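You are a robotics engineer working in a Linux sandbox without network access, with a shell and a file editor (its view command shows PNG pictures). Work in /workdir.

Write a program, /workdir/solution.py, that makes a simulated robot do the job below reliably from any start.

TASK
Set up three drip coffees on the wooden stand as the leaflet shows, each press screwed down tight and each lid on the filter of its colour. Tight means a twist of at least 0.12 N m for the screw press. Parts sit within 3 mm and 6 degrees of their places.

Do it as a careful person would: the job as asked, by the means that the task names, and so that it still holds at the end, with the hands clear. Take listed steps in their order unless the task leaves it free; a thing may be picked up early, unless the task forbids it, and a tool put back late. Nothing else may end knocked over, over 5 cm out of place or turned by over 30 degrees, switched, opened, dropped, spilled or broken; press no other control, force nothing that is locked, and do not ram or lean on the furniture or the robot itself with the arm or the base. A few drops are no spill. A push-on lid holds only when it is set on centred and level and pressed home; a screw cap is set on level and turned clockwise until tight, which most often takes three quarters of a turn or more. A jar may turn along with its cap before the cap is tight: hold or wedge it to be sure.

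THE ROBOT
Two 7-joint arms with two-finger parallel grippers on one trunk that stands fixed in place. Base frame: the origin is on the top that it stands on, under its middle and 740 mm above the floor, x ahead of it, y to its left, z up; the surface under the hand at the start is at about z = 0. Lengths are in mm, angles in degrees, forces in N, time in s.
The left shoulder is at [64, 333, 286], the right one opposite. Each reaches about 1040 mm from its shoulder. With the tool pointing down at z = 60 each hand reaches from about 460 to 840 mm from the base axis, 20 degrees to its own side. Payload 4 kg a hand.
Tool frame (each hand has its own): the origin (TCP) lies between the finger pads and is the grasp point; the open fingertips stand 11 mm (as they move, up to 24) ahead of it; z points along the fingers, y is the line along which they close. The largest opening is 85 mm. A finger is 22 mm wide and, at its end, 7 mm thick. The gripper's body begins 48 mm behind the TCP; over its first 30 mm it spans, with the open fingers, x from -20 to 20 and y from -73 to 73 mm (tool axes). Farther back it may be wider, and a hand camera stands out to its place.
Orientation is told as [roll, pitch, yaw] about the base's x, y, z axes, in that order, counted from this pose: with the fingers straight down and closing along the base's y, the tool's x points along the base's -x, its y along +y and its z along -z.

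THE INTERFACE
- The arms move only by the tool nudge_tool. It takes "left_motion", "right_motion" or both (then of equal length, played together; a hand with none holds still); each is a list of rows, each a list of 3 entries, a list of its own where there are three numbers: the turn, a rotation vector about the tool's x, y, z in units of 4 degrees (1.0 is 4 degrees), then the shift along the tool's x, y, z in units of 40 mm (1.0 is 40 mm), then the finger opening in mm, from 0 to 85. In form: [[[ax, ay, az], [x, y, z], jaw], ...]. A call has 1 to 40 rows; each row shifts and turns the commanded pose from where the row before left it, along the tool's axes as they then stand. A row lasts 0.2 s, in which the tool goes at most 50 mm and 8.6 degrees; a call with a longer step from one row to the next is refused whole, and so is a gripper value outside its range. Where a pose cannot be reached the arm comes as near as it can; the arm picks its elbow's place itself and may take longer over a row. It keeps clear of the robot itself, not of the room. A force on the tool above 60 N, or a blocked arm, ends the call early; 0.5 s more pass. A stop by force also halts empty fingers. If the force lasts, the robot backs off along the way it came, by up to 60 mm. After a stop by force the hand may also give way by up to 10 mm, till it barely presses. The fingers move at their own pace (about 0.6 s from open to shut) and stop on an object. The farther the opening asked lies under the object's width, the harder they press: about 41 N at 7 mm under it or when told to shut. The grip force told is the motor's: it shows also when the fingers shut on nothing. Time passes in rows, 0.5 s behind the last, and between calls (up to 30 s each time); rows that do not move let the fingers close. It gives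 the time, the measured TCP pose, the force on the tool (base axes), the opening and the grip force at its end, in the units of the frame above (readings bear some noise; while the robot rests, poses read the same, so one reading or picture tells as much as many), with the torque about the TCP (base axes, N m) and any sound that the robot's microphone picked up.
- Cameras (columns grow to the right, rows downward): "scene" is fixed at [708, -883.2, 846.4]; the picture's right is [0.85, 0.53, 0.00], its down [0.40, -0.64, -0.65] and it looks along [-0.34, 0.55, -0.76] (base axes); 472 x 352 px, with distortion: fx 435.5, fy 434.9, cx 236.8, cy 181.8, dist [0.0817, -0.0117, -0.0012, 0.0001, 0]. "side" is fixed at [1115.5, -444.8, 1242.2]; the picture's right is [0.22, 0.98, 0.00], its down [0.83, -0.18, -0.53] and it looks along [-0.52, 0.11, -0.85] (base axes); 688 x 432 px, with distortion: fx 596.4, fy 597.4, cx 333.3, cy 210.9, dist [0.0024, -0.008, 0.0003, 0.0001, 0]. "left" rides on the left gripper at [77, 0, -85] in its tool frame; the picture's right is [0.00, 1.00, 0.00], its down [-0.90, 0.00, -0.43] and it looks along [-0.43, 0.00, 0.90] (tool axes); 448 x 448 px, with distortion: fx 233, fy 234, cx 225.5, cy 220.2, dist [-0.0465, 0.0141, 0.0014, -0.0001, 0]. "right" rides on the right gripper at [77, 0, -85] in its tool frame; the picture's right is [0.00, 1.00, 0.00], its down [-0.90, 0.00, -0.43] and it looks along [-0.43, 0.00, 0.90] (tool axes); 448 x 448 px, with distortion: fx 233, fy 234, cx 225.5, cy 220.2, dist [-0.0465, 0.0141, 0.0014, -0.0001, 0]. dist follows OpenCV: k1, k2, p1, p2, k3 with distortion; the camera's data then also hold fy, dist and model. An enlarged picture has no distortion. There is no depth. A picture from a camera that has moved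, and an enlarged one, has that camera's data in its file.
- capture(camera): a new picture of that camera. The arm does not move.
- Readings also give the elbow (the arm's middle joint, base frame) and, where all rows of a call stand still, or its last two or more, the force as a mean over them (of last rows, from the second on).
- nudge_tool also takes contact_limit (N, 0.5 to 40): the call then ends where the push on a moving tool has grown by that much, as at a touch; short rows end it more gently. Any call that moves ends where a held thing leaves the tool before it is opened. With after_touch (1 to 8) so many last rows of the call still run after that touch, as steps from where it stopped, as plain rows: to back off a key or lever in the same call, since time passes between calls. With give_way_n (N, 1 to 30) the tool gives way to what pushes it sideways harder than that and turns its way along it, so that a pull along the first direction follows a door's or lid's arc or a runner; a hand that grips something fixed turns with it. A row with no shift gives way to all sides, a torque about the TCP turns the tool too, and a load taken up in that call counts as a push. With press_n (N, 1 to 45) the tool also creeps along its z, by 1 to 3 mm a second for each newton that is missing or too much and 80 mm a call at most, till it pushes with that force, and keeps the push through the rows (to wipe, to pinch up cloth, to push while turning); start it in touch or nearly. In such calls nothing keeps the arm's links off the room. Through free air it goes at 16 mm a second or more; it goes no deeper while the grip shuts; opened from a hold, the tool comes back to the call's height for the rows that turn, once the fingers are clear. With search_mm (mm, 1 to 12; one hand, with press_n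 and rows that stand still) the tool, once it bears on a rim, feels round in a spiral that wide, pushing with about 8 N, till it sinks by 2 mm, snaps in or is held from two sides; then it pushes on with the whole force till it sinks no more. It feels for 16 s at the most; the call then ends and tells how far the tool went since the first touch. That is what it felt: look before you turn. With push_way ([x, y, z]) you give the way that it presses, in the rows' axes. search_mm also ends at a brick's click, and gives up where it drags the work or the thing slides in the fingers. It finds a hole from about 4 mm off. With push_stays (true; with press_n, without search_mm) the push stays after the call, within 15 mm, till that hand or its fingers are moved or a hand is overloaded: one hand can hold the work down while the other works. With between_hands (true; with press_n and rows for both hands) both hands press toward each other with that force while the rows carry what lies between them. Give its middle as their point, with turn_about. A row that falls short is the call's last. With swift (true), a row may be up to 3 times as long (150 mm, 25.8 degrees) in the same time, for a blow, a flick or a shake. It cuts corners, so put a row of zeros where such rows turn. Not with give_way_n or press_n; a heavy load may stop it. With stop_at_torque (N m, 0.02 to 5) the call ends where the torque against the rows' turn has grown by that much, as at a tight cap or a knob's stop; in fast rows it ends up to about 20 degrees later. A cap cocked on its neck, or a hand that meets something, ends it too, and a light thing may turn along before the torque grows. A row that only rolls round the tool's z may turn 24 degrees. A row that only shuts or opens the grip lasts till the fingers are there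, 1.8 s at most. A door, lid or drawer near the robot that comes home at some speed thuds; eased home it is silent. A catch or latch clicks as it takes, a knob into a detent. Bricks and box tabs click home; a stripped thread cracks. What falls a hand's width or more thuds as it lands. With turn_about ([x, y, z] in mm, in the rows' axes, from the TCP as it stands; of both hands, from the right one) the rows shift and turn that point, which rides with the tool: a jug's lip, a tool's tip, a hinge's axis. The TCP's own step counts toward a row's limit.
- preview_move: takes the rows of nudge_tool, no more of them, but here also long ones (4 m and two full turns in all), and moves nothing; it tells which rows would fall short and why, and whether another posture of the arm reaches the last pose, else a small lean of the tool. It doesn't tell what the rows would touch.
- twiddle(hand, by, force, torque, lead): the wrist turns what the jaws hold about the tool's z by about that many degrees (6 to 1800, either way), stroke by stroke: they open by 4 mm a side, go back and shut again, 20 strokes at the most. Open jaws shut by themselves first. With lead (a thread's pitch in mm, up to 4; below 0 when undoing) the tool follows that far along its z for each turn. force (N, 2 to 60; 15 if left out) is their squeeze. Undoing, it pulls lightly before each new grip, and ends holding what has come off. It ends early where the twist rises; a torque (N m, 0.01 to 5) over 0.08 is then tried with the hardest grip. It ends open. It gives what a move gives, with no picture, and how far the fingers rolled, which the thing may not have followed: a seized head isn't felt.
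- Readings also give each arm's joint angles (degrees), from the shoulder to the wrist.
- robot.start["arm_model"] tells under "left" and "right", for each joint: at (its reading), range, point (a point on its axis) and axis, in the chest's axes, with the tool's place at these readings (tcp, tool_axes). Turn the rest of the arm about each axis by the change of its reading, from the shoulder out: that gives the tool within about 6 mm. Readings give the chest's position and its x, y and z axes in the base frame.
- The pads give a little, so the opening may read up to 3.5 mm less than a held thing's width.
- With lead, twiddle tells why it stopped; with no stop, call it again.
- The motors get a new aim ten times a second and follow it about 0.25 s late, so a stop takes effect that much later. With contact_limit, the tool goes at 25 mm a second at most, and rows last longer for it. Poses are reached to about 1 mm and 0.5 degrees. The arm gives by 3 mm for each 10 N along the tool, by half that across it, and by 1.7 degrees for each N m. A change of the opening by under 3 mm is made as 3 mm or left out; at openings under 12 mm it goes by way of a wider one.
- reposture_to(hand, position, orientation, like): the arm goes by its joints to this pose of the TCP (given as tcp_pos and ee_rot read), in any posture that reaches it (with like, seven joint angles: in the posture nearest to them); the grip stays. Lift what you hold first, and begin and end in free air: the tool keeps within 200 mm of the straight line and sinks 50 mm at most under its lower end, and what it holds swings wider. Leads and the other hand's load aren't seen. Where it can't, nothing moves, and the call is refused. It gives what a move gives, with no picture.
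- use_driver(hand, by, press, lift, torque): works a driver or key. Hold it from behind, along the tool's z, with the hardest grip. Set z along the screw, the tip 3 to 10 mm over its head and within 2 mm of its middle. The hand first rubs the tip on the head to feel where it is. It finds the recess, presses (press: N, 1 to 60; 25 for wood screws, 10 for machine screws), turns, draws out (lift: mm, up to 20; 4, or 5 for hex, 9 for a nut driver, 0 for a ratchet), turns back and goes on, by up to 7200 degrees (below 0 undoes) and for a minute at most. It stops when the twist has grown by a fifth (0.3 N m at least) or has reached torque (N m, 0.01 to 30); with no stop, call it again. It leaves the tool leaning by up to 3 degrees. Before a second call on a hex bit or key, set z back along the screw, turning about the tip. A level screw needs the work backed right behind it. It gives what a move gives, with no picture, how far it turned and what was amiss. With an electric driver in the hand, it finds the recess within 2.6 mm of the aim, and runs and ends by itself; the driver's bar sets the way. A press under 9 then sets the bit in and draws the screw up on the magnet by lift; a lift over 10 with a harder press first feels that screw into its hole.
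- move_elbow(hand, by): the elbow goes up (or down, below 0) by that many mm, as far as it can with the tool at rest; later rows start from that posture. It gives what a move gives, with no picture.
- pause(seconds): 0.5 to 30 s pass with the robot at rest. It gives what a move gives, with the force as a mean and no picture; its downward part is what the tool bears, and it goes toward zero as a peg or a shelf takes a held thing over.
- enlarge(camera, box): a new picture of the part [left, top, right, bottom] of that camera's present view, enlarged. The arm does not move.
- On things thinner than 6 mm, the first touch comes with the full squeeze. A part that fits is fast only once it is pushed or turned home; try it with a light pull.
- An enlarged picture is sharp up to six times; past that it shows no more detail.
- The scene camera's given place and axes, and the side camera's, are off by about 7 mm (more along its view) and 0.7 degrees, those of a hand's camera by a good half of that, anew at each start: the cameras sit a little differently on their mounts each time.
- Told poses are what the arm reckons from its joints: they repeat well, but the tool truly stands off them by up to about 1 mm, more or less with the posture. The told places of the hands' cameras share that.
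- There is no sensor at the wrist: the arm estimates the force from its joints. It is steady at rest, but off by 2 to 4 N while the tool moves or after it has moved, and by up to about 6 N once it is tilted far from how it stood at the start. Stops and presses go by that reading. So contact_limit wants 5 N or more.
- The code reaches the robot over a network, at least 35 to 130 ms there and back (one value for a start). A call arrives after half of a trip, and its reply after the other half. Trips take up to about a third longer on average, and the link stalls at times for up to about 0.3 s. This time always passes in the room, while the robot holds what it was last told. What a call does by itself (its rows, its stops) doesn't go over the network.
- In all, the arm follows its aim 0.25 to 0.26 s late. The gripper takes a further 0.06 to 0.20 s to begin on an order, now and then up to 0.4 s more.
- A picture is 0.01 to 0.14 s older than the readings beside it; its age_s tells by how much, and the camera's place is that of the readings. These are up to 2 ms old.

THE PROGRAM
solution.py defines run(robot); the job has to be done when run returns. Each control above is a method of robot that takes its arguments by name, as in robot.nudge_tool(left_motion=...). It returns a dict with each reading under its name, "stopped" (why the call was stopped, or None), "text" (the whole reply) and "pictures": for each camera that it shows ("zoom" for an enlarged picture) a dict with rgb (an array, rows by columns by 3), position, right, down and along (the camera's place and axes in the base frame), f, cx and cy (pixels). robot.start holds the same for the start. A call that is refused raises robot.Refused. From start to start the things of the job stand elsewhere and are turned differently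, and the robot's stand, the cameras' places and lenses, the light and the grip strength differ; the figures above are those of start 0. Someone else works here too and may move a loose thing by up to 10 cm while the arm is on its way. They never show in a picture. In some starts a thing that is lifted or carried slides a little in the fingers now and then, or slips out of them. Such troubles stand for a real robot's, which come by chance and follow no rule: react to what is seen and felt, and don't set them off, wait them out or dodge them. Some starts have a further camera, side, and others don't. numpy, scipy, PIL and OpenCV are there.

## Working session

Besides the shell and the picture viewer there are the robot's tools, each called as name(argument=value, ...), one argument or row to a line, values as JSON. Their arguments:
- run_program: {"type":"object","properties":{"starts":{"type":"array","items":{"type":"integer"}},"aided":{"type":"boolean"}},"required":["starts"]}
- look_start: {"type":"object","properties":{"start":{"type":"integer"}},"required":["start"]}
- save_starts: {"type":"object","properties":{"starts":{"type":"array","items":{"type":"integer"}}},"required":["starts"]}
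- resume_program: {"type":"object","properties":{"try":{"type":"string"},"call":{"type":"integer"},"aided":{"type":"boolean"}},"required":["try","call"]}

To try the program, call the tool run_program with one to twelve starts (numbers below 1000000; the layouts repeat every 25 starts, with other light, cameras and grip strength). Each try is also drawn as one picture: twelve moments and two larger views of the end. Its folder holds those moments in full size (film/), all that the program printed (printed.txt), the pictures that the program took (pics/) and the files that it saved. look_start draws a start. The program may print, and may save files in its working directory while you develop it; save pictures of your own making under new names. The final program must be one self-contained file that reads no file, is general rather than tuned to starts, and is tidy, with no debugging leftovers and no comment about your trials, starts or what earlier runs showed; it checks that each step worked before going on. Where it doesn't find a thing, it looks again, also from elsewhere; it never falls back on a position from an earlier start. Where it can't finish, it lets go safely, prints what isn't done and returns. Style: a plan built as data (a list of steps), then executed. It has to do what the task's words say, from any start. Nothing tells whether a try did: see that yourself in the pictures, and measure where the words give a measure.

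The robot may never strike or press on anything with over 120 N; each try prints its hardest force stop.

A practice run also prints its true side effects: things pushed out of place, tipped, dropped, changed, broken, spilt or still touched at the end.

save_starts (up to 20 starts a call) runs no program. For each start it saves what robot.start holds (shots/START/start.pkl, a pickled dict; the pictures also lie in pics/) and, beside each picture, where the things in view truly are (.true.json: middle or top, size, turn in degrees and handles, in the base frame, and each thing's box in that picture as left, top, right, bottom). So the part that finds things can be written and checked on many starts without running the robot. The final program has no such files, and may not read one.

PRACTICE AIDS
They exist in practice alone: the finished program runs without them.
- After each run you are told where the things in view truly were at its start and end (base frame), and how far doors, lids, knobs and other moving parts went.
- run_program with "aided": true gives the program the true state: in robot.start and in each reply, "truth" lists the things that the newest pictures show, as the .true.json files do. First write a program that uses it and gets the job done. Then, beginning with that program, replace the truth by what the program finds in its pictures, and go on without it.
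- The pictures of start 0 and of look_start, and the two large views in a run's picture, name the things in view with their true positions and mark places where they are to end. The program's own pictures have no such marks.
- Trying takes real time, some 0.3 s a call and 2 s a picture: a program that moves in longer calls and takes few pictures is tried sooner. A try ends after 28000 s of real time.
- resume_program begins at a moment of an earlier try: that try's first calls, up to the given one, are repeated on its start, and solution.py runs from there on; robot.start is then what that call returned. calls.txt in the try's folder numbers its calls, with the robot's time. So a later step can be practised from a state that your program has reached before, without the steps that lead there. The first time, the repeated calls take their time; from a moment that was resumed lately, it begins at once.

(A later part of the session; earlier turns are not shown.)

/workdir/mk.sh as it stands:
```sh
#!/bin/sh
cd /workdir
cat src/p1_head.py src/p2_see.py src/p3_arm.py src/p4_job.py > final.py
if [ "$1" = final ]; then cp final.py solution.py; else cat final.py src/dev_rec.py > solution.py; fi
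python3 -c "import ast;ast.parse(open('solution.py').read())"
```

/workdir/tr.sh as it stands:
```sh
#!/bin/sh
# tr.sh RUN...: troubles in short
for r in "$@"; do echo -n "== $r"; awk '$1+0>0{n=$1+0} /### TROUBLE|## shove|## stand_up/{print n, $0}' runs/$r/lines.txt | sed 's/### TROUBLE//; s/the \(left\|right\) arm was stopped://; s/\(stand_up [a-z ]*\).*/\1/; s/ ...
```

```bash
cd /workdir && ./mk.sh final; ./tr.sh $(ls runs | grep ^045)
```

```text
== 045_start251; 92 DROP glass at [249. -81. 79.]; 115 glass lies askew; 115 shove glass [257.0,-92.7,22.0]; 141 glass lies askew; 141 shove glass [264.8,-103.7,22.0]; 173 glass lies askew; 173 shove glass [234.2,-154.2,0.0]; 204 glass lies askew; 204 shove glass [205.0,-210.3,0.0]; 235 glass lies askew; 235 shove glass [203.2,-208.7,0.0]; 265 glass lies askew; 265 shove glass [202.7,-207.8,0.0]; 316 glass lies askew; 316 shove glass [404.5,191.8,0.0]; 341 glass lies askew; 341 shove glass [405.4,192.5,0.0]; 360 glass lies askew
== 045_start254; 93 DROP glass at [190. -50. 116.]; 165 DROP glass at [ 293. -196. 70.]; 188 glass lies askew; 188 shove glass [283.7,-229.2,22.0]; 216 glass lies askew; 216 shove glass [217.1,-271.3,0.0]; 242 glass lies askew; 242 shove glass [217.5,-272.4,0.0]; 269 glass lies askew; 269 shove glass [217.9,-271.6,0.0]; 301 glass is not where it was x5
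== 045_start255; 86 DROP glass at [ 270. -305. 82.]; 131 glass does not show in fingers; 141 glass caught on its way in; 149 glass does not show in fingers; 173 SLIP; 229 stand_up glass ; 244 glass had to be laid down elsewhere first; 258 stand_up glass ; 271 glass had to be laid down elsewhere first; 291 stand_up glass ; 320 DROP glass at [ 458. -234. 106.]; 366 stand_up glass ; 395 DROP glass at [ 497. -121. 65.]; 442 DROP red filter at [ 248. -119. 84.]; 472 SLIP; 527 DROP gold filter at [ 79. 180. 108.]; 548 stand_up gold filter ; 548 no hand gets at gold filter; 549 shove gold filter [10.9,206.0,45.2]; 570 stand_up gold filter ; 570 no hand gets at gold filter; 570 shove gold filter [-17.6,189.9,45.2]; 680 no loose filter is to be seen x2
== 045_start256; 33 red filter is not where it was; 99 DROP glass at [480. -19. 94.]; 159 DROP glass at [ 364. -210. 129.]; 180 glass lies askew; 180 shove glass [372.5,-202.6,22.0]; 205 glass lies askew; 205 shove glass [436.2,-212.6,22.0]; 234 glass is not where it was x6; 290 hollow is not where it was
== 045_start257; 89 DROP glass at [273. -94. 68.]; 112 glass lies askew; 112 shove glass [288.8,-112.7,22.0]; 150 hollow is not where it was; 170 glass is not where it was; 239 DROP glass at [349. -3. 129.]; 251 stand_up glass ; 311 DROP red filter at [ 230. -159. 119.]; 339 stand_up red filter ; 391 DROP gold filter at [275. 217. 61.]; 450 DROP teal filter at [ 276. -200. 193.]; 469 teal filter lies askew; 469 shove teal filter [306.2,-162.2,0.0]; 482 teal filter lies askew; 482 shove teal filter [306.9,-162.0,0.0]; 495 teal filter lies askew; 495 shove teal filter [306.2,-161.7,0.0]; 605 no loose filter is to be seen x2
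== 045_start258; 117 DROP glass at [303. -34. 83.]; 161 stand_up glass ; 193 DROP glass at [330. 11. 168.]; 206 stand_up glass ; 266 DROP red filter at [173. 156. 155.]; 326 DROP gold filter at [395. 18. 195.]; 342 stand_up gold filter ; 361 gold filter is not where it was; 385 SLIP; 442 DROP teal filter at [215. 1. 195.]; 500 DROP press at [ 208. -197. 118.]; 563 DROP press at [ 636. -147. 143.]; 608 stand_up press ; 625 press needs another grasp; 641 DROP press at [ 625. -217. 148.]; 660 stand_up press ; 667 SLIP
```

```bash
cd /workdir && ls && wc -l src/* && ls runs | tail -20
```

```text
base.py
data.py
ed.py
exp.py
exp_common.py
exp_lay.py
final.py
geo.py
last.sh
lay.py
lg.sh
mk.sh
mkdrop.sh
mock.py
mont.py
off.py
pics
replay.py
runs
shots
solution.py
src
src_024
src_027
src_031
src_032
src_033
src_036
src_042
src_043
src_044
src_pre_gen
start0
tmp
tr.sh
    70 src/dev_rec.py
   108 src/p1_head.py
   624 src/p2_see.py
   265 src/p3_arm.py
  1101 src/p4_job.py
  2168 total
043_start233
043_start234
043_start235
043_start236
043_start237
043_start238
044_start251
044_start252
044_start253
044_start254
044_start255
044_start256
044_start257
044_start258
045_start251
045_start254
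045_start255
045_start256
045_start257
045_start258
```

```bash
cd /workdir && cat src/p4_job*
```

```text
# ------------------------------------------------------------------ the room

ROOM_CORNER = (720.0, LEAFLET_DEPTH + 10)      # the nearest that the two walls can be, in the leaflet's frame


class Room:
    """What is known of the things on the table."""

    def __init__(self):
        self.stand = self.leaflet = None
        self.corner = None      # of the two walls
        self.things = []

    def places(self, margin):
        """Points all over the part of the table that is in use, and so far beyond."""
        grid = level_grid(span(450 + margin, 30), span(270 + margin, 30) - 270, 0)
        return apply(self.leaflet, grid.reshape(-1, 3))

    def distances(self, points, spare=()):
        """How far some points are from all but the spared things."""
        solids = [(thing, size) for thing in self.things if thing not in spare for size in KINDS[thing.kind].solids]
        x, y, z = apply(inv(np.reshape([thing.pose for thing, _ in solids], (-1, 4, 4))), points).T
        radii, halves = np.reshape([(radius, height / 2) for _, (radius, height) in solids], (-1, 2)).T
        outside = np.maximum([np.hypot(x, y) - radii, abs(z - halves) - halves], 0)
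        gaps = [norm(outside, axis=0).min(axis=1, initial=np.inf)]
        if self.stand is not None:
            gaps.append(norm(np.maximum(abs(apply(inv(self.stand), points)) - [*STAND_HALF, STAND_TOP], 0), axis=1))
        if self.leaflet is not None:
            x, y, z = apply(inv(self.leaflet), points).T
            before = (z * LEAFLET_RUN - y * LEAFLET_TOP) / np.hypot(LEAFLET_RUN, LEAFLET_TOP)
            margin = 2 if any(thing.fallen for thing in spare) else 10      # a fallen part may lie right against it
            gaps += [np.max([abs(x) - LEAFLET_HALF, z - LEAFLET_TOP, before], axis=0) - margin,
                     self.corner[0] - x, self.corner[1] - y]
        return np.min(gaps, axis=0)

    def clearance(self, balls, spare=()):
        """The least gap between some balls and the table or all but the spared things."""
        return (np.minimum(self.distances(balls[:, :3], spare), balls[:, 2]) - balls[:, 3]).min()

    def is_on_stand(self, pose):
        return self.stand is not None and bool(np.all(abs((inv(self.stand) @ pose)[:2, 3]) < STAND_HALF))

    def is_taken(self, pose):
        """Whether the stand, the leaflet or a known thing is at this place of the table."""
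        x, y = (inv(self.leaflet) @ pose)[:2, 3]
        if self.is_on_stand(pose) or y > LEAFLET_DEPTH or y > 0 and abs(x) < LEAFLET_HALF:
            return True
        return any(apart(thing.pose, pose) < 35 for thing in self.things)

    def bodies(self, *spare):
        return [thing.body for thing in self.things if thing not in spare]

    def around(self, thing):
        """A thing with all that is under, in and on it."""
        return [near for near in self.things if apart(near.pose, thing.pose) < 20]

    def loose(self, kind, colour):
        return [thing for thing in self.things if (thing.kind, thing.colour, thing.placed) == (kind, colour, False)]

    def add(self, thing):
        if thing.colour:
            self.things = [old for old in self.things if old not in self.loose(thing.kind, thing.colour)]
        self.things.append(thing)


def gap_between(balls, others):
    return (norm(balls[:, None, :3] - others[:, :3], axis=2) - balls[:, 3:] - others[:, 3]).min()


# ------------------------------------------------------------------ grips and seats

@dataclass(frozen=True)
class Grip:
    """A grip from above."""
    width: float
    opening: float      # on the way to and from the part
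    height: float       # at which the fingers cross the part's axis
    bite: float         # how far the fingertips reach past that
    turns: tuple        # of the hand, from the part's x axis

    def fits(self, width):
        return abs(width - self.width) < 3.5

    @property
    def shut(self):
        """The opening that gives the full force, yet does not bat at a part that falls out."""
        return self.width - 10 if self.width > 25 else 0

    def reach(self, lean):
        """The bite of leaning fingers, whose corners go no lower than upright ones."""
        return (self.bite - 11 * np.sin(lean)) / np.cos(lean)

    def hold(self, pitch):
        """The tool's pose in the frame of the part, before any turn."""
        lean = np.radians(abs(pitch))
        more = max(4 - self.reach(lean), 0)     # fingers that would hardly reach the axis cross it higher up
        ahead = self.reach(lean) + more - tip_ahead(self.width)
        return tool_pose((0, 0, self.height + more * np.cos(lean)), 0, pitch) @ frame((0, 0, ahead))


@dataclass(frozen=True)
class SideGrip(Grip):
    """A grip across a part that has fallen over."""
    pitches: tuple      # of the fingers, from the part's axis
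    overhung: bool = False      # the fingers have to come along their own line

    def fits(self, width):
        return -3.5 < width - self.width < 16       # a filter's ear may lie under a finger

    def reach(self, lean):
        return self.bite


ANY_TURN = tuple(range(0, 360, 15))
GRIPS = {
    "glass": [Grip(65.3, OPEN, 80.0, 26.0, ANY_TURN)],
    "filter": [Grip(59.6, OPEN, 47.0, 21.0, tuple(turn for turn in ANY_TURN if abs(wrap(turn, 180)) <= 30)),
               Grip(59.6, OPEN, 47.0, 21.0, (45, 135, 225, 315))],
    "press": [Grip(6.8, 20.0, 39.5, 7.5, (0, 180)), Grip(21.8, 30.0, 39.5, 7.5, (90, 270))],
    "lid": [Grip(15.6, 36.0, 28.5, 6.5, ANY_TURN)],
}
FROM_ABOVE = (0, 12, -12, 180, 168, 192)
SIDE_GRIPS = {
    "glass": [SideGrip(62.5, 78.0, 55.0, 14.0, FROM_ABOVE, range(35, 116, 10))],
    "filter": [SideGrip(58.5, OPEN, 25.0, 10.0, FROM_ABOVE, range(45, 76, 10)),
               SideGrip(58.5, OPEN, 31.0, 10.0, FROM_ABOVE, range(85, 106, 10)),
               SideGrip(56.0, 63.0, 2.0, 4.0, ANY_TURN[::3], (180,))],
    "press": [SideGrip(51.0, 65.0, 1.5, 11.0, FROM_ABOVE, range(55, 146, 10)),
              SideGrip(11.6, 32.0, 18.0, 5.0, FROM_ABOVE, (80, 88), True)],
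    "lid": [SideGrip(63.5, 77.0, 7.0, 10.0, FROM_ABOVE, range(75, 166, 10))],
}
SETTLING_TILTS = {"glass": (0, 10), "filter": (0, 15, 30), "press": (25, 40), "lid": (25, 40)}
PITCHES = (0, 8, -8, 15, -15, 22, -22, 29)
FAR_PITCHES = (-29, 36, 43, 50)     # only for bringing a part within easier reach
HOVER = 45.0
SHOVE, SHOVING = 60.0, 16.0         # how far a part is pushed, and with what opening


@dataclass(frozen=True)
class Seat:
    below: str          # what a part goes on or into
    height: float       # of the part's foot over the table
    depth: float        # of the part's foot under the mouth that takes it


SEATS = {"glass": Seat("stand", 10.2, 11.8), "filter": Seat("glass", 89.0, 6.0),
         "press": Seat("filter", 116.0, 33.0), "lid": Seat("filter", 143.0, 6.0)}
THREAD_TURNS, THREAD_LENGTH = 6, 6.6
FAINT_PUSH, LIGHT_PUSH, FIRM_PUSH, HARDEST_PUSH = 5.0, 10.0, 35.0, 44.0
TIGHT = 0.12


@dataclass
class Load:
    """A part in the fingers, or one that is to be taken."""
    thing: Thing
    grip: Grip
    hold: np.ndarray    # the tool in the frame of the part
    turn: float         # of the hand, from the part's x axis
    troubles: int = 0

    @property
    def grasp(self):
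        return self.thing.pose @ frame(yaw=self.turn) @ self.hold

    @property
    def slack(self):
        """How far an upright part can slide down before it leaves the fingers."""
        tips = apply(self.hold, (0, 0, tip_ahead(self.grip.width)))
        return 0.0 if self.thing.fallen else max(KINDS[self.thing.kind].height - tips[2], 0.0)

    @property
    def hover(self):
        """The height over its seat at which the part is clear, however far it has slid."""
        return SEATS[self.thing.kind].depth + max(self.slack + 12, 24)

    @property
    def balls(self):
        shape = KINDS[self.thing.kind]
        heights = np.linspace(min(22 - self.slack, 10), shape.height - 10, 4)
        rims = np.vstack([ring(shape.radius - 10, height, count=12)[:, :3] for height in heights])
        return moved_balls(inv(self.hold), np.c_[rims, np.full(len(rims), 12.0)])


# ------------------------------------------------------------------ the job

LOOKOUTS = ((280, 300, 0, -10), (300, 360, 0, 15), (470, 340, 0, 10), (600, 330, 0, 25))    # radius to pitch
PLAIN_WAYS = [(height, np.outer([0, 1, 0], [0, -pull, 0, 0]))
              for height in (0, 130, 165, 200, 240, 290, 340, 400, 470) for pull in (0, 120, -120, 240)]
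DETOURS = [(130, detour) for detour in np.random.default_rng(0).normal([0, 0, 100, 0], [12, 110, 90, 45], (200, 3, 4))]
NO_WAY = -np.inf


class Job:
    def __init__(self, robot):
        readings = dict(robot.start)
        self.arms = {name: Arm(robot, name, readings) for name in ("right", "left")}
        self.room = Room()
        self.colours = None
        self.stacks = [{} for _ in HOLLOWS]
        self.views = [arm.view(arm.lens) for arm in self.arms.values()]
        self.fixed_views = [View(picture, camera_pose(picture), picture)
                            for name, picture in robot.start["pictures"].items() if name not in self.arms]
        self.posts = [frame(), *(frame(arm.shoulder * [1, 1, 0]) for arm in self.arms.values())]
        self.looked_at, self.grasps, self.shoved = [], [], []   # what was tried before, so that the next try differs

    @property
    def hands(self):
        return [arm for arm in self.arms.values() if arm.usable]

    # getting about

    def other(self, arm):
        return next(one for one in self.arms.values() if one is not arm)

    def gap(self, arm, pose, spare=(), opening=OPEN, load=None, beside=None, strain=1.0):
        """How clear the arm is at a pose, with the other arm at rest or beside it; NO_WAY if out of reach."""
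        if arm.posture(pose)[2] > strain + 0.005:
            return NO_WAY
        other = self.other(arm)
        hand = moved_balls(pose, np.vstack([hand_balls(opening), load.balls]) if load else hand_balls(opening))
        balls = np.vstack([hand, arm.links(pose)])
        robot = np.vstack([MAST, other.balls(other.rests[0] if beside is None else beside)])
        to_robot = min(gap_between(balls, robot), gap_between(hand, arm.column()))
        return min(self.room.clearance(balls, spare), to_robot - 10)

    def gap_now(self, arm, pose):
        opening = arm.load.grip.width if arm.load else arm.jaw
        return self.gap(arm, pose, (), opening, arm.load, self.other(arm).pose, max(1.0, arm.posture(arm.pose)[2]))

    def find_way(self, arm, goal):
        """The first way to a pose that is clear, or None."""
        start = arm.pose
        near = apart(start, goal) < 200 and norm(turn_between(start, goal)) < 45
        ways = [partial(line, start, goal)] if near else []
        ways += [partial(arm.sweep, goal, height, detour) for height, detour in PLAIN_WAYS + DETOURS
                 if height or arm.load]
        at_ends = max(min(self.gap_now(arm, start), self.gap_now(arm, goal)) - 3, -10)
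        needs = sorted({min(at_ends, gap) for gap in (20, 12, 4)}, reverse=True)
        clear = (list(way()) for need, way in itertools.product(needs, ways)
                 if all(self.gap_now(arm, pose) >= need for pose in way()))
        return next(filter(arm.can_follow, itertools.islice(clear, 30)), None)

    def travel(self, arm, *goals):
        """Takes an arm to the first of these poses that a clear way leads to."""
        arm.lift_elbow(min(self.room.distances(arm.shoulder[None] + UPPER_ARM * UP)[0] / 4, 120))
        path = next(filter(None, (self.find_way(arm, goal) for goal in goals)), None)
        if path is None:
            while arm.trips and not arm.load and not any(self.find_way(arm, rest) for rest in arm.rests):
                arm.move(*reversed(arm.trips.pop()))        # out of a dead end
            raise Trouble(f"the {arm.name} arm finds no clear way")
        arm.trips.append([arm.aim, *path])
        arm.move(*path)

    def park(self, arm):
        if arm.load:
            raise Trouble(f"the {arm.name} hand still holds the {arm.load.thing}")
        if norm(arm.pose[:3, 3] - arm.rests[0][:3, 3]) > 10:
            self.travel(arm, *arm.rests)
            arm.trips.clear()
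            arm.unwind()

    def visit(self, arm, poses):
        """Takes an arm to the first of these poses that is clear, with the other arm out of the way."""
        self.park(self.other(arm))
        poses = sorted(poses, key=lambda pose: -min(self.gap_now(arm, pose), 12))
        self.travel(arm, *(pose for pose in poses[:4] if self.gap_now(arm, pose) > 3))

    def send(self, poses_of, *arguments):
        """Sends the open hand that has most room to one of its poses; gives that arm."""
        def merit(arm):
            poses = poses_of(arm, *arguments)
            return max((min(self.gap(arm, pose), 20) - k for k, pose in enumerate(poses)), default=NO_WAY)

        arm = max(self.hands, key=merit)
        arm.jaw = OPEN
        self.visit(arm, poses_of(arm, *arguments))
        return arm

    # looking

    def missing(self):
        """The kinds and colours of the parts whose place is not known."""
        things = self.room.things + [arm.load.thing for arm in self.arms.values() if arm.load]
        names = [(thing.kind, thing.colour) for thing in things]
        coloured = [(kind, colour) for kind in KINDS if kind not in PALE_KINDS for colour in COLOURS]
        return ([(kind, "") for kind in PALE_KINDS if names.count((kind, "")) < len(HOLLOWS)]
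                + [name for name in coloured if name not in names])

    def look_round(self, arm, view):
        """Notes new things in a whole picture, and forgets those that have left."""
        for thing in [thing for thing in self.room.things if not thing.placed]:
            points = apply(thing.pose, ring(18, KINDS[thing.kind].rings[0][1], count=24)[:, :3])
            if view.shows(points).all() and view.look_up("table", points).mean() > 0.85:
                self.room.things.remove(thing)
        for spot in spot_things(view):
            if not self.room.is_taken(spot.pose) and view.shows(spot.pose[:3, 3]):
                thing = identify(arm.zoom(hull(*spot.body, 14)), spot)
                if thing and not self.room.is_taken(thing.pose):
                    self.room.add(thing)
                    arm.spotted.append((thing, view.pose))

    def measure(self, arm, thing, reach, slack=STANDING, depth=4):
        """A thing's pose from an enlarged picture; it has to be within reach of where it is expected."""
        view = arm.zoom(hull(*thing.body, reach + 4))
        hiders = [body for body in self.room.bodies(thing) if apart(body[0], thing.pose) > 20]
        if arm.load:
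            hiders.append((arm.pose @ inv(arm.load.hold), KINDS[arm.load.thing.kind].radius + 3, 30))
        if thing.astray_on_stand:
            pose = find_seated(view, thing.kind, thing.pose)
        else:
            steps = span(reach, 1)
            pose = find_part(view, thing.kind, grid_of_poses(thing.pose, steps, steps, span(depth, 2)), slack, hiders)
< truncated lines 315-774 >
...oad.hover * UP))
        self.measure_load(arm)
        arm.settle(shifted(seat @ load.hold, (SEATS[thing.kind].depth + 6) * UP))
        arm.feel(shifted(seat @ load.hold, -0.8 * UP), 2)
        lowest = seat[2, 3] + 1.8
        if (arm.pose @ inv(load.hold))[2, 3] > lowest and self.measure_load(arm)[2, 3] > lowest:
            raise Trouble(f"the {thing} caught on its way in")
        thing.pose = level(arm.pose @ inv(load.hold), seat[2, 3])
        self.let_go(arm)
        self.check_seated(arm, thing, seat)
        thing.placed = True
        self.stacks[slot][thing.kind] = thing
        self.grasps.clear()

    def check_seated(self, arm, thing, seat):
        """Looks at a part that has been set down, from up to three sides."""
        for twist in (70, -70, None):
            pose = find_seated(arm.zoom(hull(*thing.body, 10)), thing.kind, thing.pose)
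            if pose is not None and abs(pose[2, 3] - seat[2, 3]) < 2.0 and tilt_of(pose) < 3.5:
                thing.pose = level(pose, seat[2, 3])
                return
            if twist:
                arm = self.send(Arm.hovering, seat[:3, 3] + (KINDS[thing.kind].height + 80) * UP, twist)
        if pose is None:
            raise Missing(f"the {thing} is not where it was set down", thing)
        thing.pose = pose
        raise Trouble(f"the {thing} does not sit right")

    def measure_press(self, view, pose):
        pose = find_press(view, pose, 8)
        if pose is None:
            raise Trouble("the press does not show in its filter")
        return pose

    def set_in_place(self, kind, slot):
        """Brings a part to its place on the stand."""
        colour = "" if kind in PALE_KINDS else self.colours[slot]
        arm = next((arm for arm in self.arms.values() if arm.load), None)
        if arm is None or (arm.load.thing.kind, arm.load.thing.colour) != (kind, colour):
            self.put_back()
            for thing in self.room.things:
                if thing.askew:
                    raise Hemmed(f"the {thing} lies askew", thing)
            things = self.room.loose(kind, colour)
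            if not things:
                raise Trouble(f"no loose {kind} is to be seen")
            if all(thing.fallen for thing in things):
                self.stand_up(things[0])
            things = [thing for thing in things if not thing.fallen]
            _, arm, load = self.choose(things, slot)
            if load is None:
                self.bring_nearer(things[0], slot)
                _, arm, load = self.choose(things, slot)
            if load is None:
                raise Trouble(f"no hand gets the {things[0]} to its place")
            self.take(arm, load)
        self.deliver(arm, slot)

    def choose_stroke(self, cup):
        """The hand that has most room for half turns over a filter, and its pose halfway through them."""
        top, spare, options = cup.pose[:3, 3] + 80 * UP, self.room.around(cup), []
        for arm, middle in itertools.product(self.hands, (0, 25, -25, 50, -50)):
            gap = min(self.gap(arm, arm.over(top + rise * UP, middle + twist), spare, Driver.GRIP.opening)
                      for twist in range(-90, 91, 15) for rise in (0, HOVER))
            cost = abs(middle) / 10 + 10 * (arm.name == "left") + self.tried_before(arm, arm.over(top, middle)) / 4
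            options.append((min(gap, 25) - cost, arm, arm.over(top, middle)))
        merit, arm, halfway = max(options, key=FIRST)
        if merit == NO_WAY:
            raise Trouble("no hand gets upright over the press")
        self.grasps.append((arm, halfway))
        return arm, halfway

    def screw_down(self, slot):
        """Screws a press down, makes sure of its twist, and leaves the filter's ears along the stand."""
        press, cup = self.stacks[slot]["press"], self.stacks[slot]["filter"]
        arm, halfway = self.choose_stroke(cup)
        self.look_into(arm, cup, press)
        driver = Driver(arm, press, cup, halfway)
        self.travel(arm, shifted(driver.grasp(), HOVER * UP))
        try:
            driver.run_down()
            twist = driver.tighten()
            driver.align(yaw_of(self.room.stand))
            driver.centre()
        finally:
            driver.let_go()
        self.look_into(arm, cup, press)
        if press.pose[2, 3] > SEATS["press"].height - THREAD_LENGTH + 2:
            raise Trouble("the press is not down")
        if abs(wrap(yaw_of(cup.pose) - yaw_of(self.room.stand), 180)) > 4:
            raise Trouble("the filter's ears are not in line")
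        self.grasps.clear()
        print(f"Press {slot + 1} is tight, with a twist of {twist:.2f} N m.")

    def look_into(self, arm, cup, press):
        """Measures a filter and the press in it from above."""
        arm.jaw = OPEN
        self.visit(arm, arm.hovering(cup.pose[:3, 3] + 140 * UP))
        view, pose = self.measure(arm, cup, 10)
        cup.pose = level(pose, cup.pose[2, 3])
        press.pose = self.measure_press(view, level(pose, press.pose[2, 3]))

    def clear_hands(self):
        for arm in self.arms.values():
            self.park(arm)

    # after trouble

    def recover(self, trouble):
        """Gets the hands up and clear, and brings what is known up to date."""
        places = []
        for arm in self.arms.values():
            lost = arm.load and not arm.load.grip.fits(arm.set_jaw(arm.jaw))
            if lost:
                arm.set_jaw(arm.load.grip.opening)
                arm.load = None
                places.append(arm.pose[:3, 3])
            if arm.pose[2, 3] < 400 and (lost or self.gap_now(arm, arm.pose) < 15):
                arm.move(arm.raised(arm.pose, 60))
            if arm.load:
                arm.load.troubles += 1
                if arm.load.troubles > 2 or arm.load.thing.fallen:
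                    self.put_back()
        if isinstance(trouble, Hemmed):
            with suppress(Trouble):
                self.shove(trouble.args[1])
        if isinstance(trouble, Missing):
            thing = trouble.args[1]
            if thing is None or thing.placed:
                self.put_back()
                self.measure_stand()
            else:
                self.room.things = [known for known in self.room.things if known is not thing]
                places.append(thing.body[0][:3, 3])
        if self.colours and self.missing() and not any(arm.load for arm in self.arms.values()):
            self.search(*places)

    def put_back(self):
        """Sets down what a hand still holds where it came from."""
        for arm in self.arms.values():
            if arm.load:
                self.park(self.other(arm))
                self.travel(arm, shifted(arm.load.grasp, HOVER * UP))
                arm.feel(shifted(arm.load.grasp, -2 * UP), 3)
                self.let_go(arm)


class Driver:
    """Turns a press by its tab, stroke by stroke.

    The push on the press holds the filter down on its glass. At the thread's end the filter
    slides round with the press, so the push sets the twist and the thread cannot strip.
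    """
    GRIP = GRIPS["press"][0]

    def __init__(self, arm, press, cup, halfway):
        self.arm, self.press, self.cup = arm, press, cup
        self.last_yaw = yaw_of(halfway @ FINGERS_DOWN) - 90
        self.axis, self.push, self.gripped = cup.pose[:3, 3], 0.0, False

    def stroke_left(self):
        """How far the tab can be turned till the stroke's end."""
        return (yaw_of(self.press.pose) - self.last_yaw - 5) % 180 + 5

    def room_to_turn(self, tool):
        """How far the hand can turn from a pose till the stroke's end."""
        return wrap(yaw_of(tool @ FINGERS_DOWN) - self.last_yaw - 90) + 90

    def grasp(self):
        place = (*self.cup.pose[:2, 3], max(self.press.pose[2, 3], SEATS["press"].height - THREAD_LENGTH))
        return frame(place, self.last_yaw + self.stroke_left()) @ self.GRIP.hold(0)

    def take_hold(self):
        arm, grasp = self.arm, self.grasp()
        above = shifted(grasp, 20 * UP)
        swing = self.room_to_turn(grasp) - self.room_to_turn(arm.aim)
        arm.jaw = self.GRIP.opening
        turned = arm.aim @ frame(yaw=-swing)
        rows = [[[0, 0, -swing / 36], [0, 0, 0], arm.jaw]] * 9 if abs(swing) > 5 else []
        arm.aim = turned if rows else arm.aim
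        if arm.play(rows + arm.rows([above]), above) or arm.feel(grasp, 5):
            raise Trouble("the fingers met something on their way to the tab")
        arm.idle_twists.append(arm.twist)
        self.gripped = True
        if not self.GRIP.fits(arm.set_jaw(0)):
            raise Trouble("the fingers did not get the tab")

    def let_go(self):
        if not self.gripped:
            return
        arm = self.arm
        self.ramp(min(self.push, LIGHT_PUSH))
        slack = [[0, 0, 0], [0, 0, -GIVE * self.push / 40], 0]
        self.push, self.gripped, arm.jaw = 0.0, False, self.GRIP.opening
        arm.aim, above = arm.pose, shifted(arm.pose, 20 * UP)
        arm.play([slack, STILL + [arm.jaw]] + arm.rows([above]), above)
        arm.idle_twists.append(arm.twist)

    def bear(self, angle, push):
        """Turns clockwise under a push and steers back to the filter's axis; gives the twist felt."""
        arm, count = self.arm, int(abs(angle) / 12) + 1
        aside = arm.pose[:3, :3].T @ ((self.axis - arm.pose[:3, 3]) * [1, 1, 0]) * [1, 1, 0]
        rows = [[[0, 0, 0], list(aside / 40), 0]] + [STILL + [0]] * (3 if push != self.push else 0)
        self.push = push
        stopped = arm.play(rows + [[[0, 0, angle / count / 4], [0, 0, 0], 0]] * count, arm.pose, press_n=push)
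        self.press.pose = arm.pose @ inv(self.GRIP.hold(0))
        if stopped:
            raise Trouble(f"the turn was stopped: {stopped}")
        return arm.twist

    def ramp(self, push):
        """Changes the push bit by bit, since the arm sways with it."""
        for step in np.linspace(self.push, push, int(np.ceil(abs(push - self.push) / 9)) + 1)[1:]:
            self.bear(0, float(step))

    def turn(self, angle, push):
        """Turns by any angle, taking new holds as needed; gives the twist felt at the end."""
        while True:
            room = self.room_to_turn(self.arm.pose)
            if not self.gripped or room < min(angle, 5):
                self.let_go()
                self.take_hold()
                continue
            if abs(push - self.push) > LIGHT_PUSH:
                self.ramp(push)
            part = min(angle, room + 2, 90)
            twist, angle = self.bear(part, push), angle - part
            if angle <= 0:
                return twist

    def see_filter(self):
        """The filter's pose, with its x axis along the ears."""
        poses = grid_of_poses(self.cup.pose, span(5, 1), span(5, 1))
        pose = find_part(self.arm.zoom(hull(*self.cup.body, 6)), "filter", poses, STANDING)
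        if pose is None:
            raise Trouble("the filter does not show round the fingers")
        return pose

    def run_down(self):
        """Turns under a light push till the filter turns along."""
        left = self.press.pose[2, 3] - SEATS["press"].height + THREAD_LENGTH
        self.turn(10 + 90 * max(int(4 * THREAD_TURNS * left / THREAD_LENGTH), 0), LIGHT_PUSH)
        after = yaw_of(self.see_filter())
        for _ in range(16):
            self.turn(90, LIGHT_PUSH)
            before, after = after, yaw_of(self.see_filter())
            if abs(wrap(before - after, 180)) > 45:
                return
        raise Trouble("the press does not take its thread")

    def tighten(self):
        """Turns on under a firm push; gives the twist, as the mean of many readings since one is too rough."""
        for push in (FIRM_PUSH, HARDEST_PUSH, HARDEST_PUSH):
            self.turn(30, push)
            twist = np.mean([self.turn(7, push) for _ in range(16)]) - np.mean(self.arm.idle_twists[-30:])
            if twist > TIGHT + 0.04:
                break
        if twist < TIGHT:
            raise Trouble(f"the press takes a twist of only {twist:.2f} N m")
        return twist

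    def align(self, yaw):
        """Turns press and filter on together till the ears point this way; the push keeps the glass steady."""
        for _ in range(5):
            off = (yaw_of(self.see_filter()) - yaw + 2) % 180 - 2
            if off < 2:
                return
            self.turn(off - 6 * (off > 20), FIRM_PUSH)
        raise Trouble("the filter's ears do not come into line")

    def centre(self):
        """Eases the push and slides the filter back to where it stood."""
        self.ramp(FAINT_PUSH)
        for _ in range(4):
            self.bear(0, FAINT_PUSH)
            off = (self.cup.pose - self.see_filter())[:3, 3]
            if norm(off[:2]) < 0.7:
                return
            self.axis = self.arm.pose[:3, 3] + np.clip(off, -1.5, 1.5)


# ------------------------------------------------------------------ the plan

SLOTS = range(len(HOLLOWS))
PLAN = (        # words, the coffees that cannot do without it, action, its arguments
    [("find the walls", SLOTS, Job.find_walls, ()), ("look over the table", SLOTS, Job.survey, ())]
    + [(f"calibrate the {name} camera", (), Job.calibrate, (name,)) for name in ("left", "right")]
    + [("find the stand's front", SLOTS, Job.find_front, ())]
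    + [(f"set {kind} {slot + 1} in place", [slot], Job.set_in_place, (kind, slot))
       for kind in ("glass", "filter") for slot in SLOTS]
    + [step for slot in SLOTS
       for step in ((f"set press {slot + 1} in place", [slot], Job.set_in_place, ("press", slot)),
                    (f"screw press {slot + 1} tight", [slot], Job.screw_down, (slot,)))]
    + [(f"set lid {slot + 1} in place", [slot], Job.set_in_place, ("lid", slot)) for slot in SLOTS])
TRIES = 10


def attempt(robot, action, *arguments):
    """Runs an action; gives the trouble that ended it, or None."""
    try:
        action(*arguments)
    except (Trouble, robot.Refused, ValueError) as trouble:     # the last from a fit that has nothing to go by
        return trouble
    return None


def carry_out(robot, job, words, action, arguments):
    """Tries a step till it works; says whether it did."""
    for _ in range(TRIES):
        trouble = attempt(robot, action, job, *arguments)
        if trouble is None:
            return True
        print(f"{words}: {trouble.args[0]}")
        attempt(robot, job.recover, trouble)
    attempt(robot, job.put_back)
    return False


def run(robot):
    job, undone, spoilt = Job(robot), [], set()
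    for words, coffees, action, arguments in PLAN:
        hopeless = spoilt.issuperset(coffees or SLOTS)
        if (hopeless or not carry_out(robot, job, words, action, arguments)) and coffees:
            undone.append(words)
            spoilt.update(coffees)
    attempt(robot, job.put_back)
    attempt(robot, job.clear_hands)
    print("Not done: " + "; ".join(undone) if undone else "All three coffees are set up.")
```

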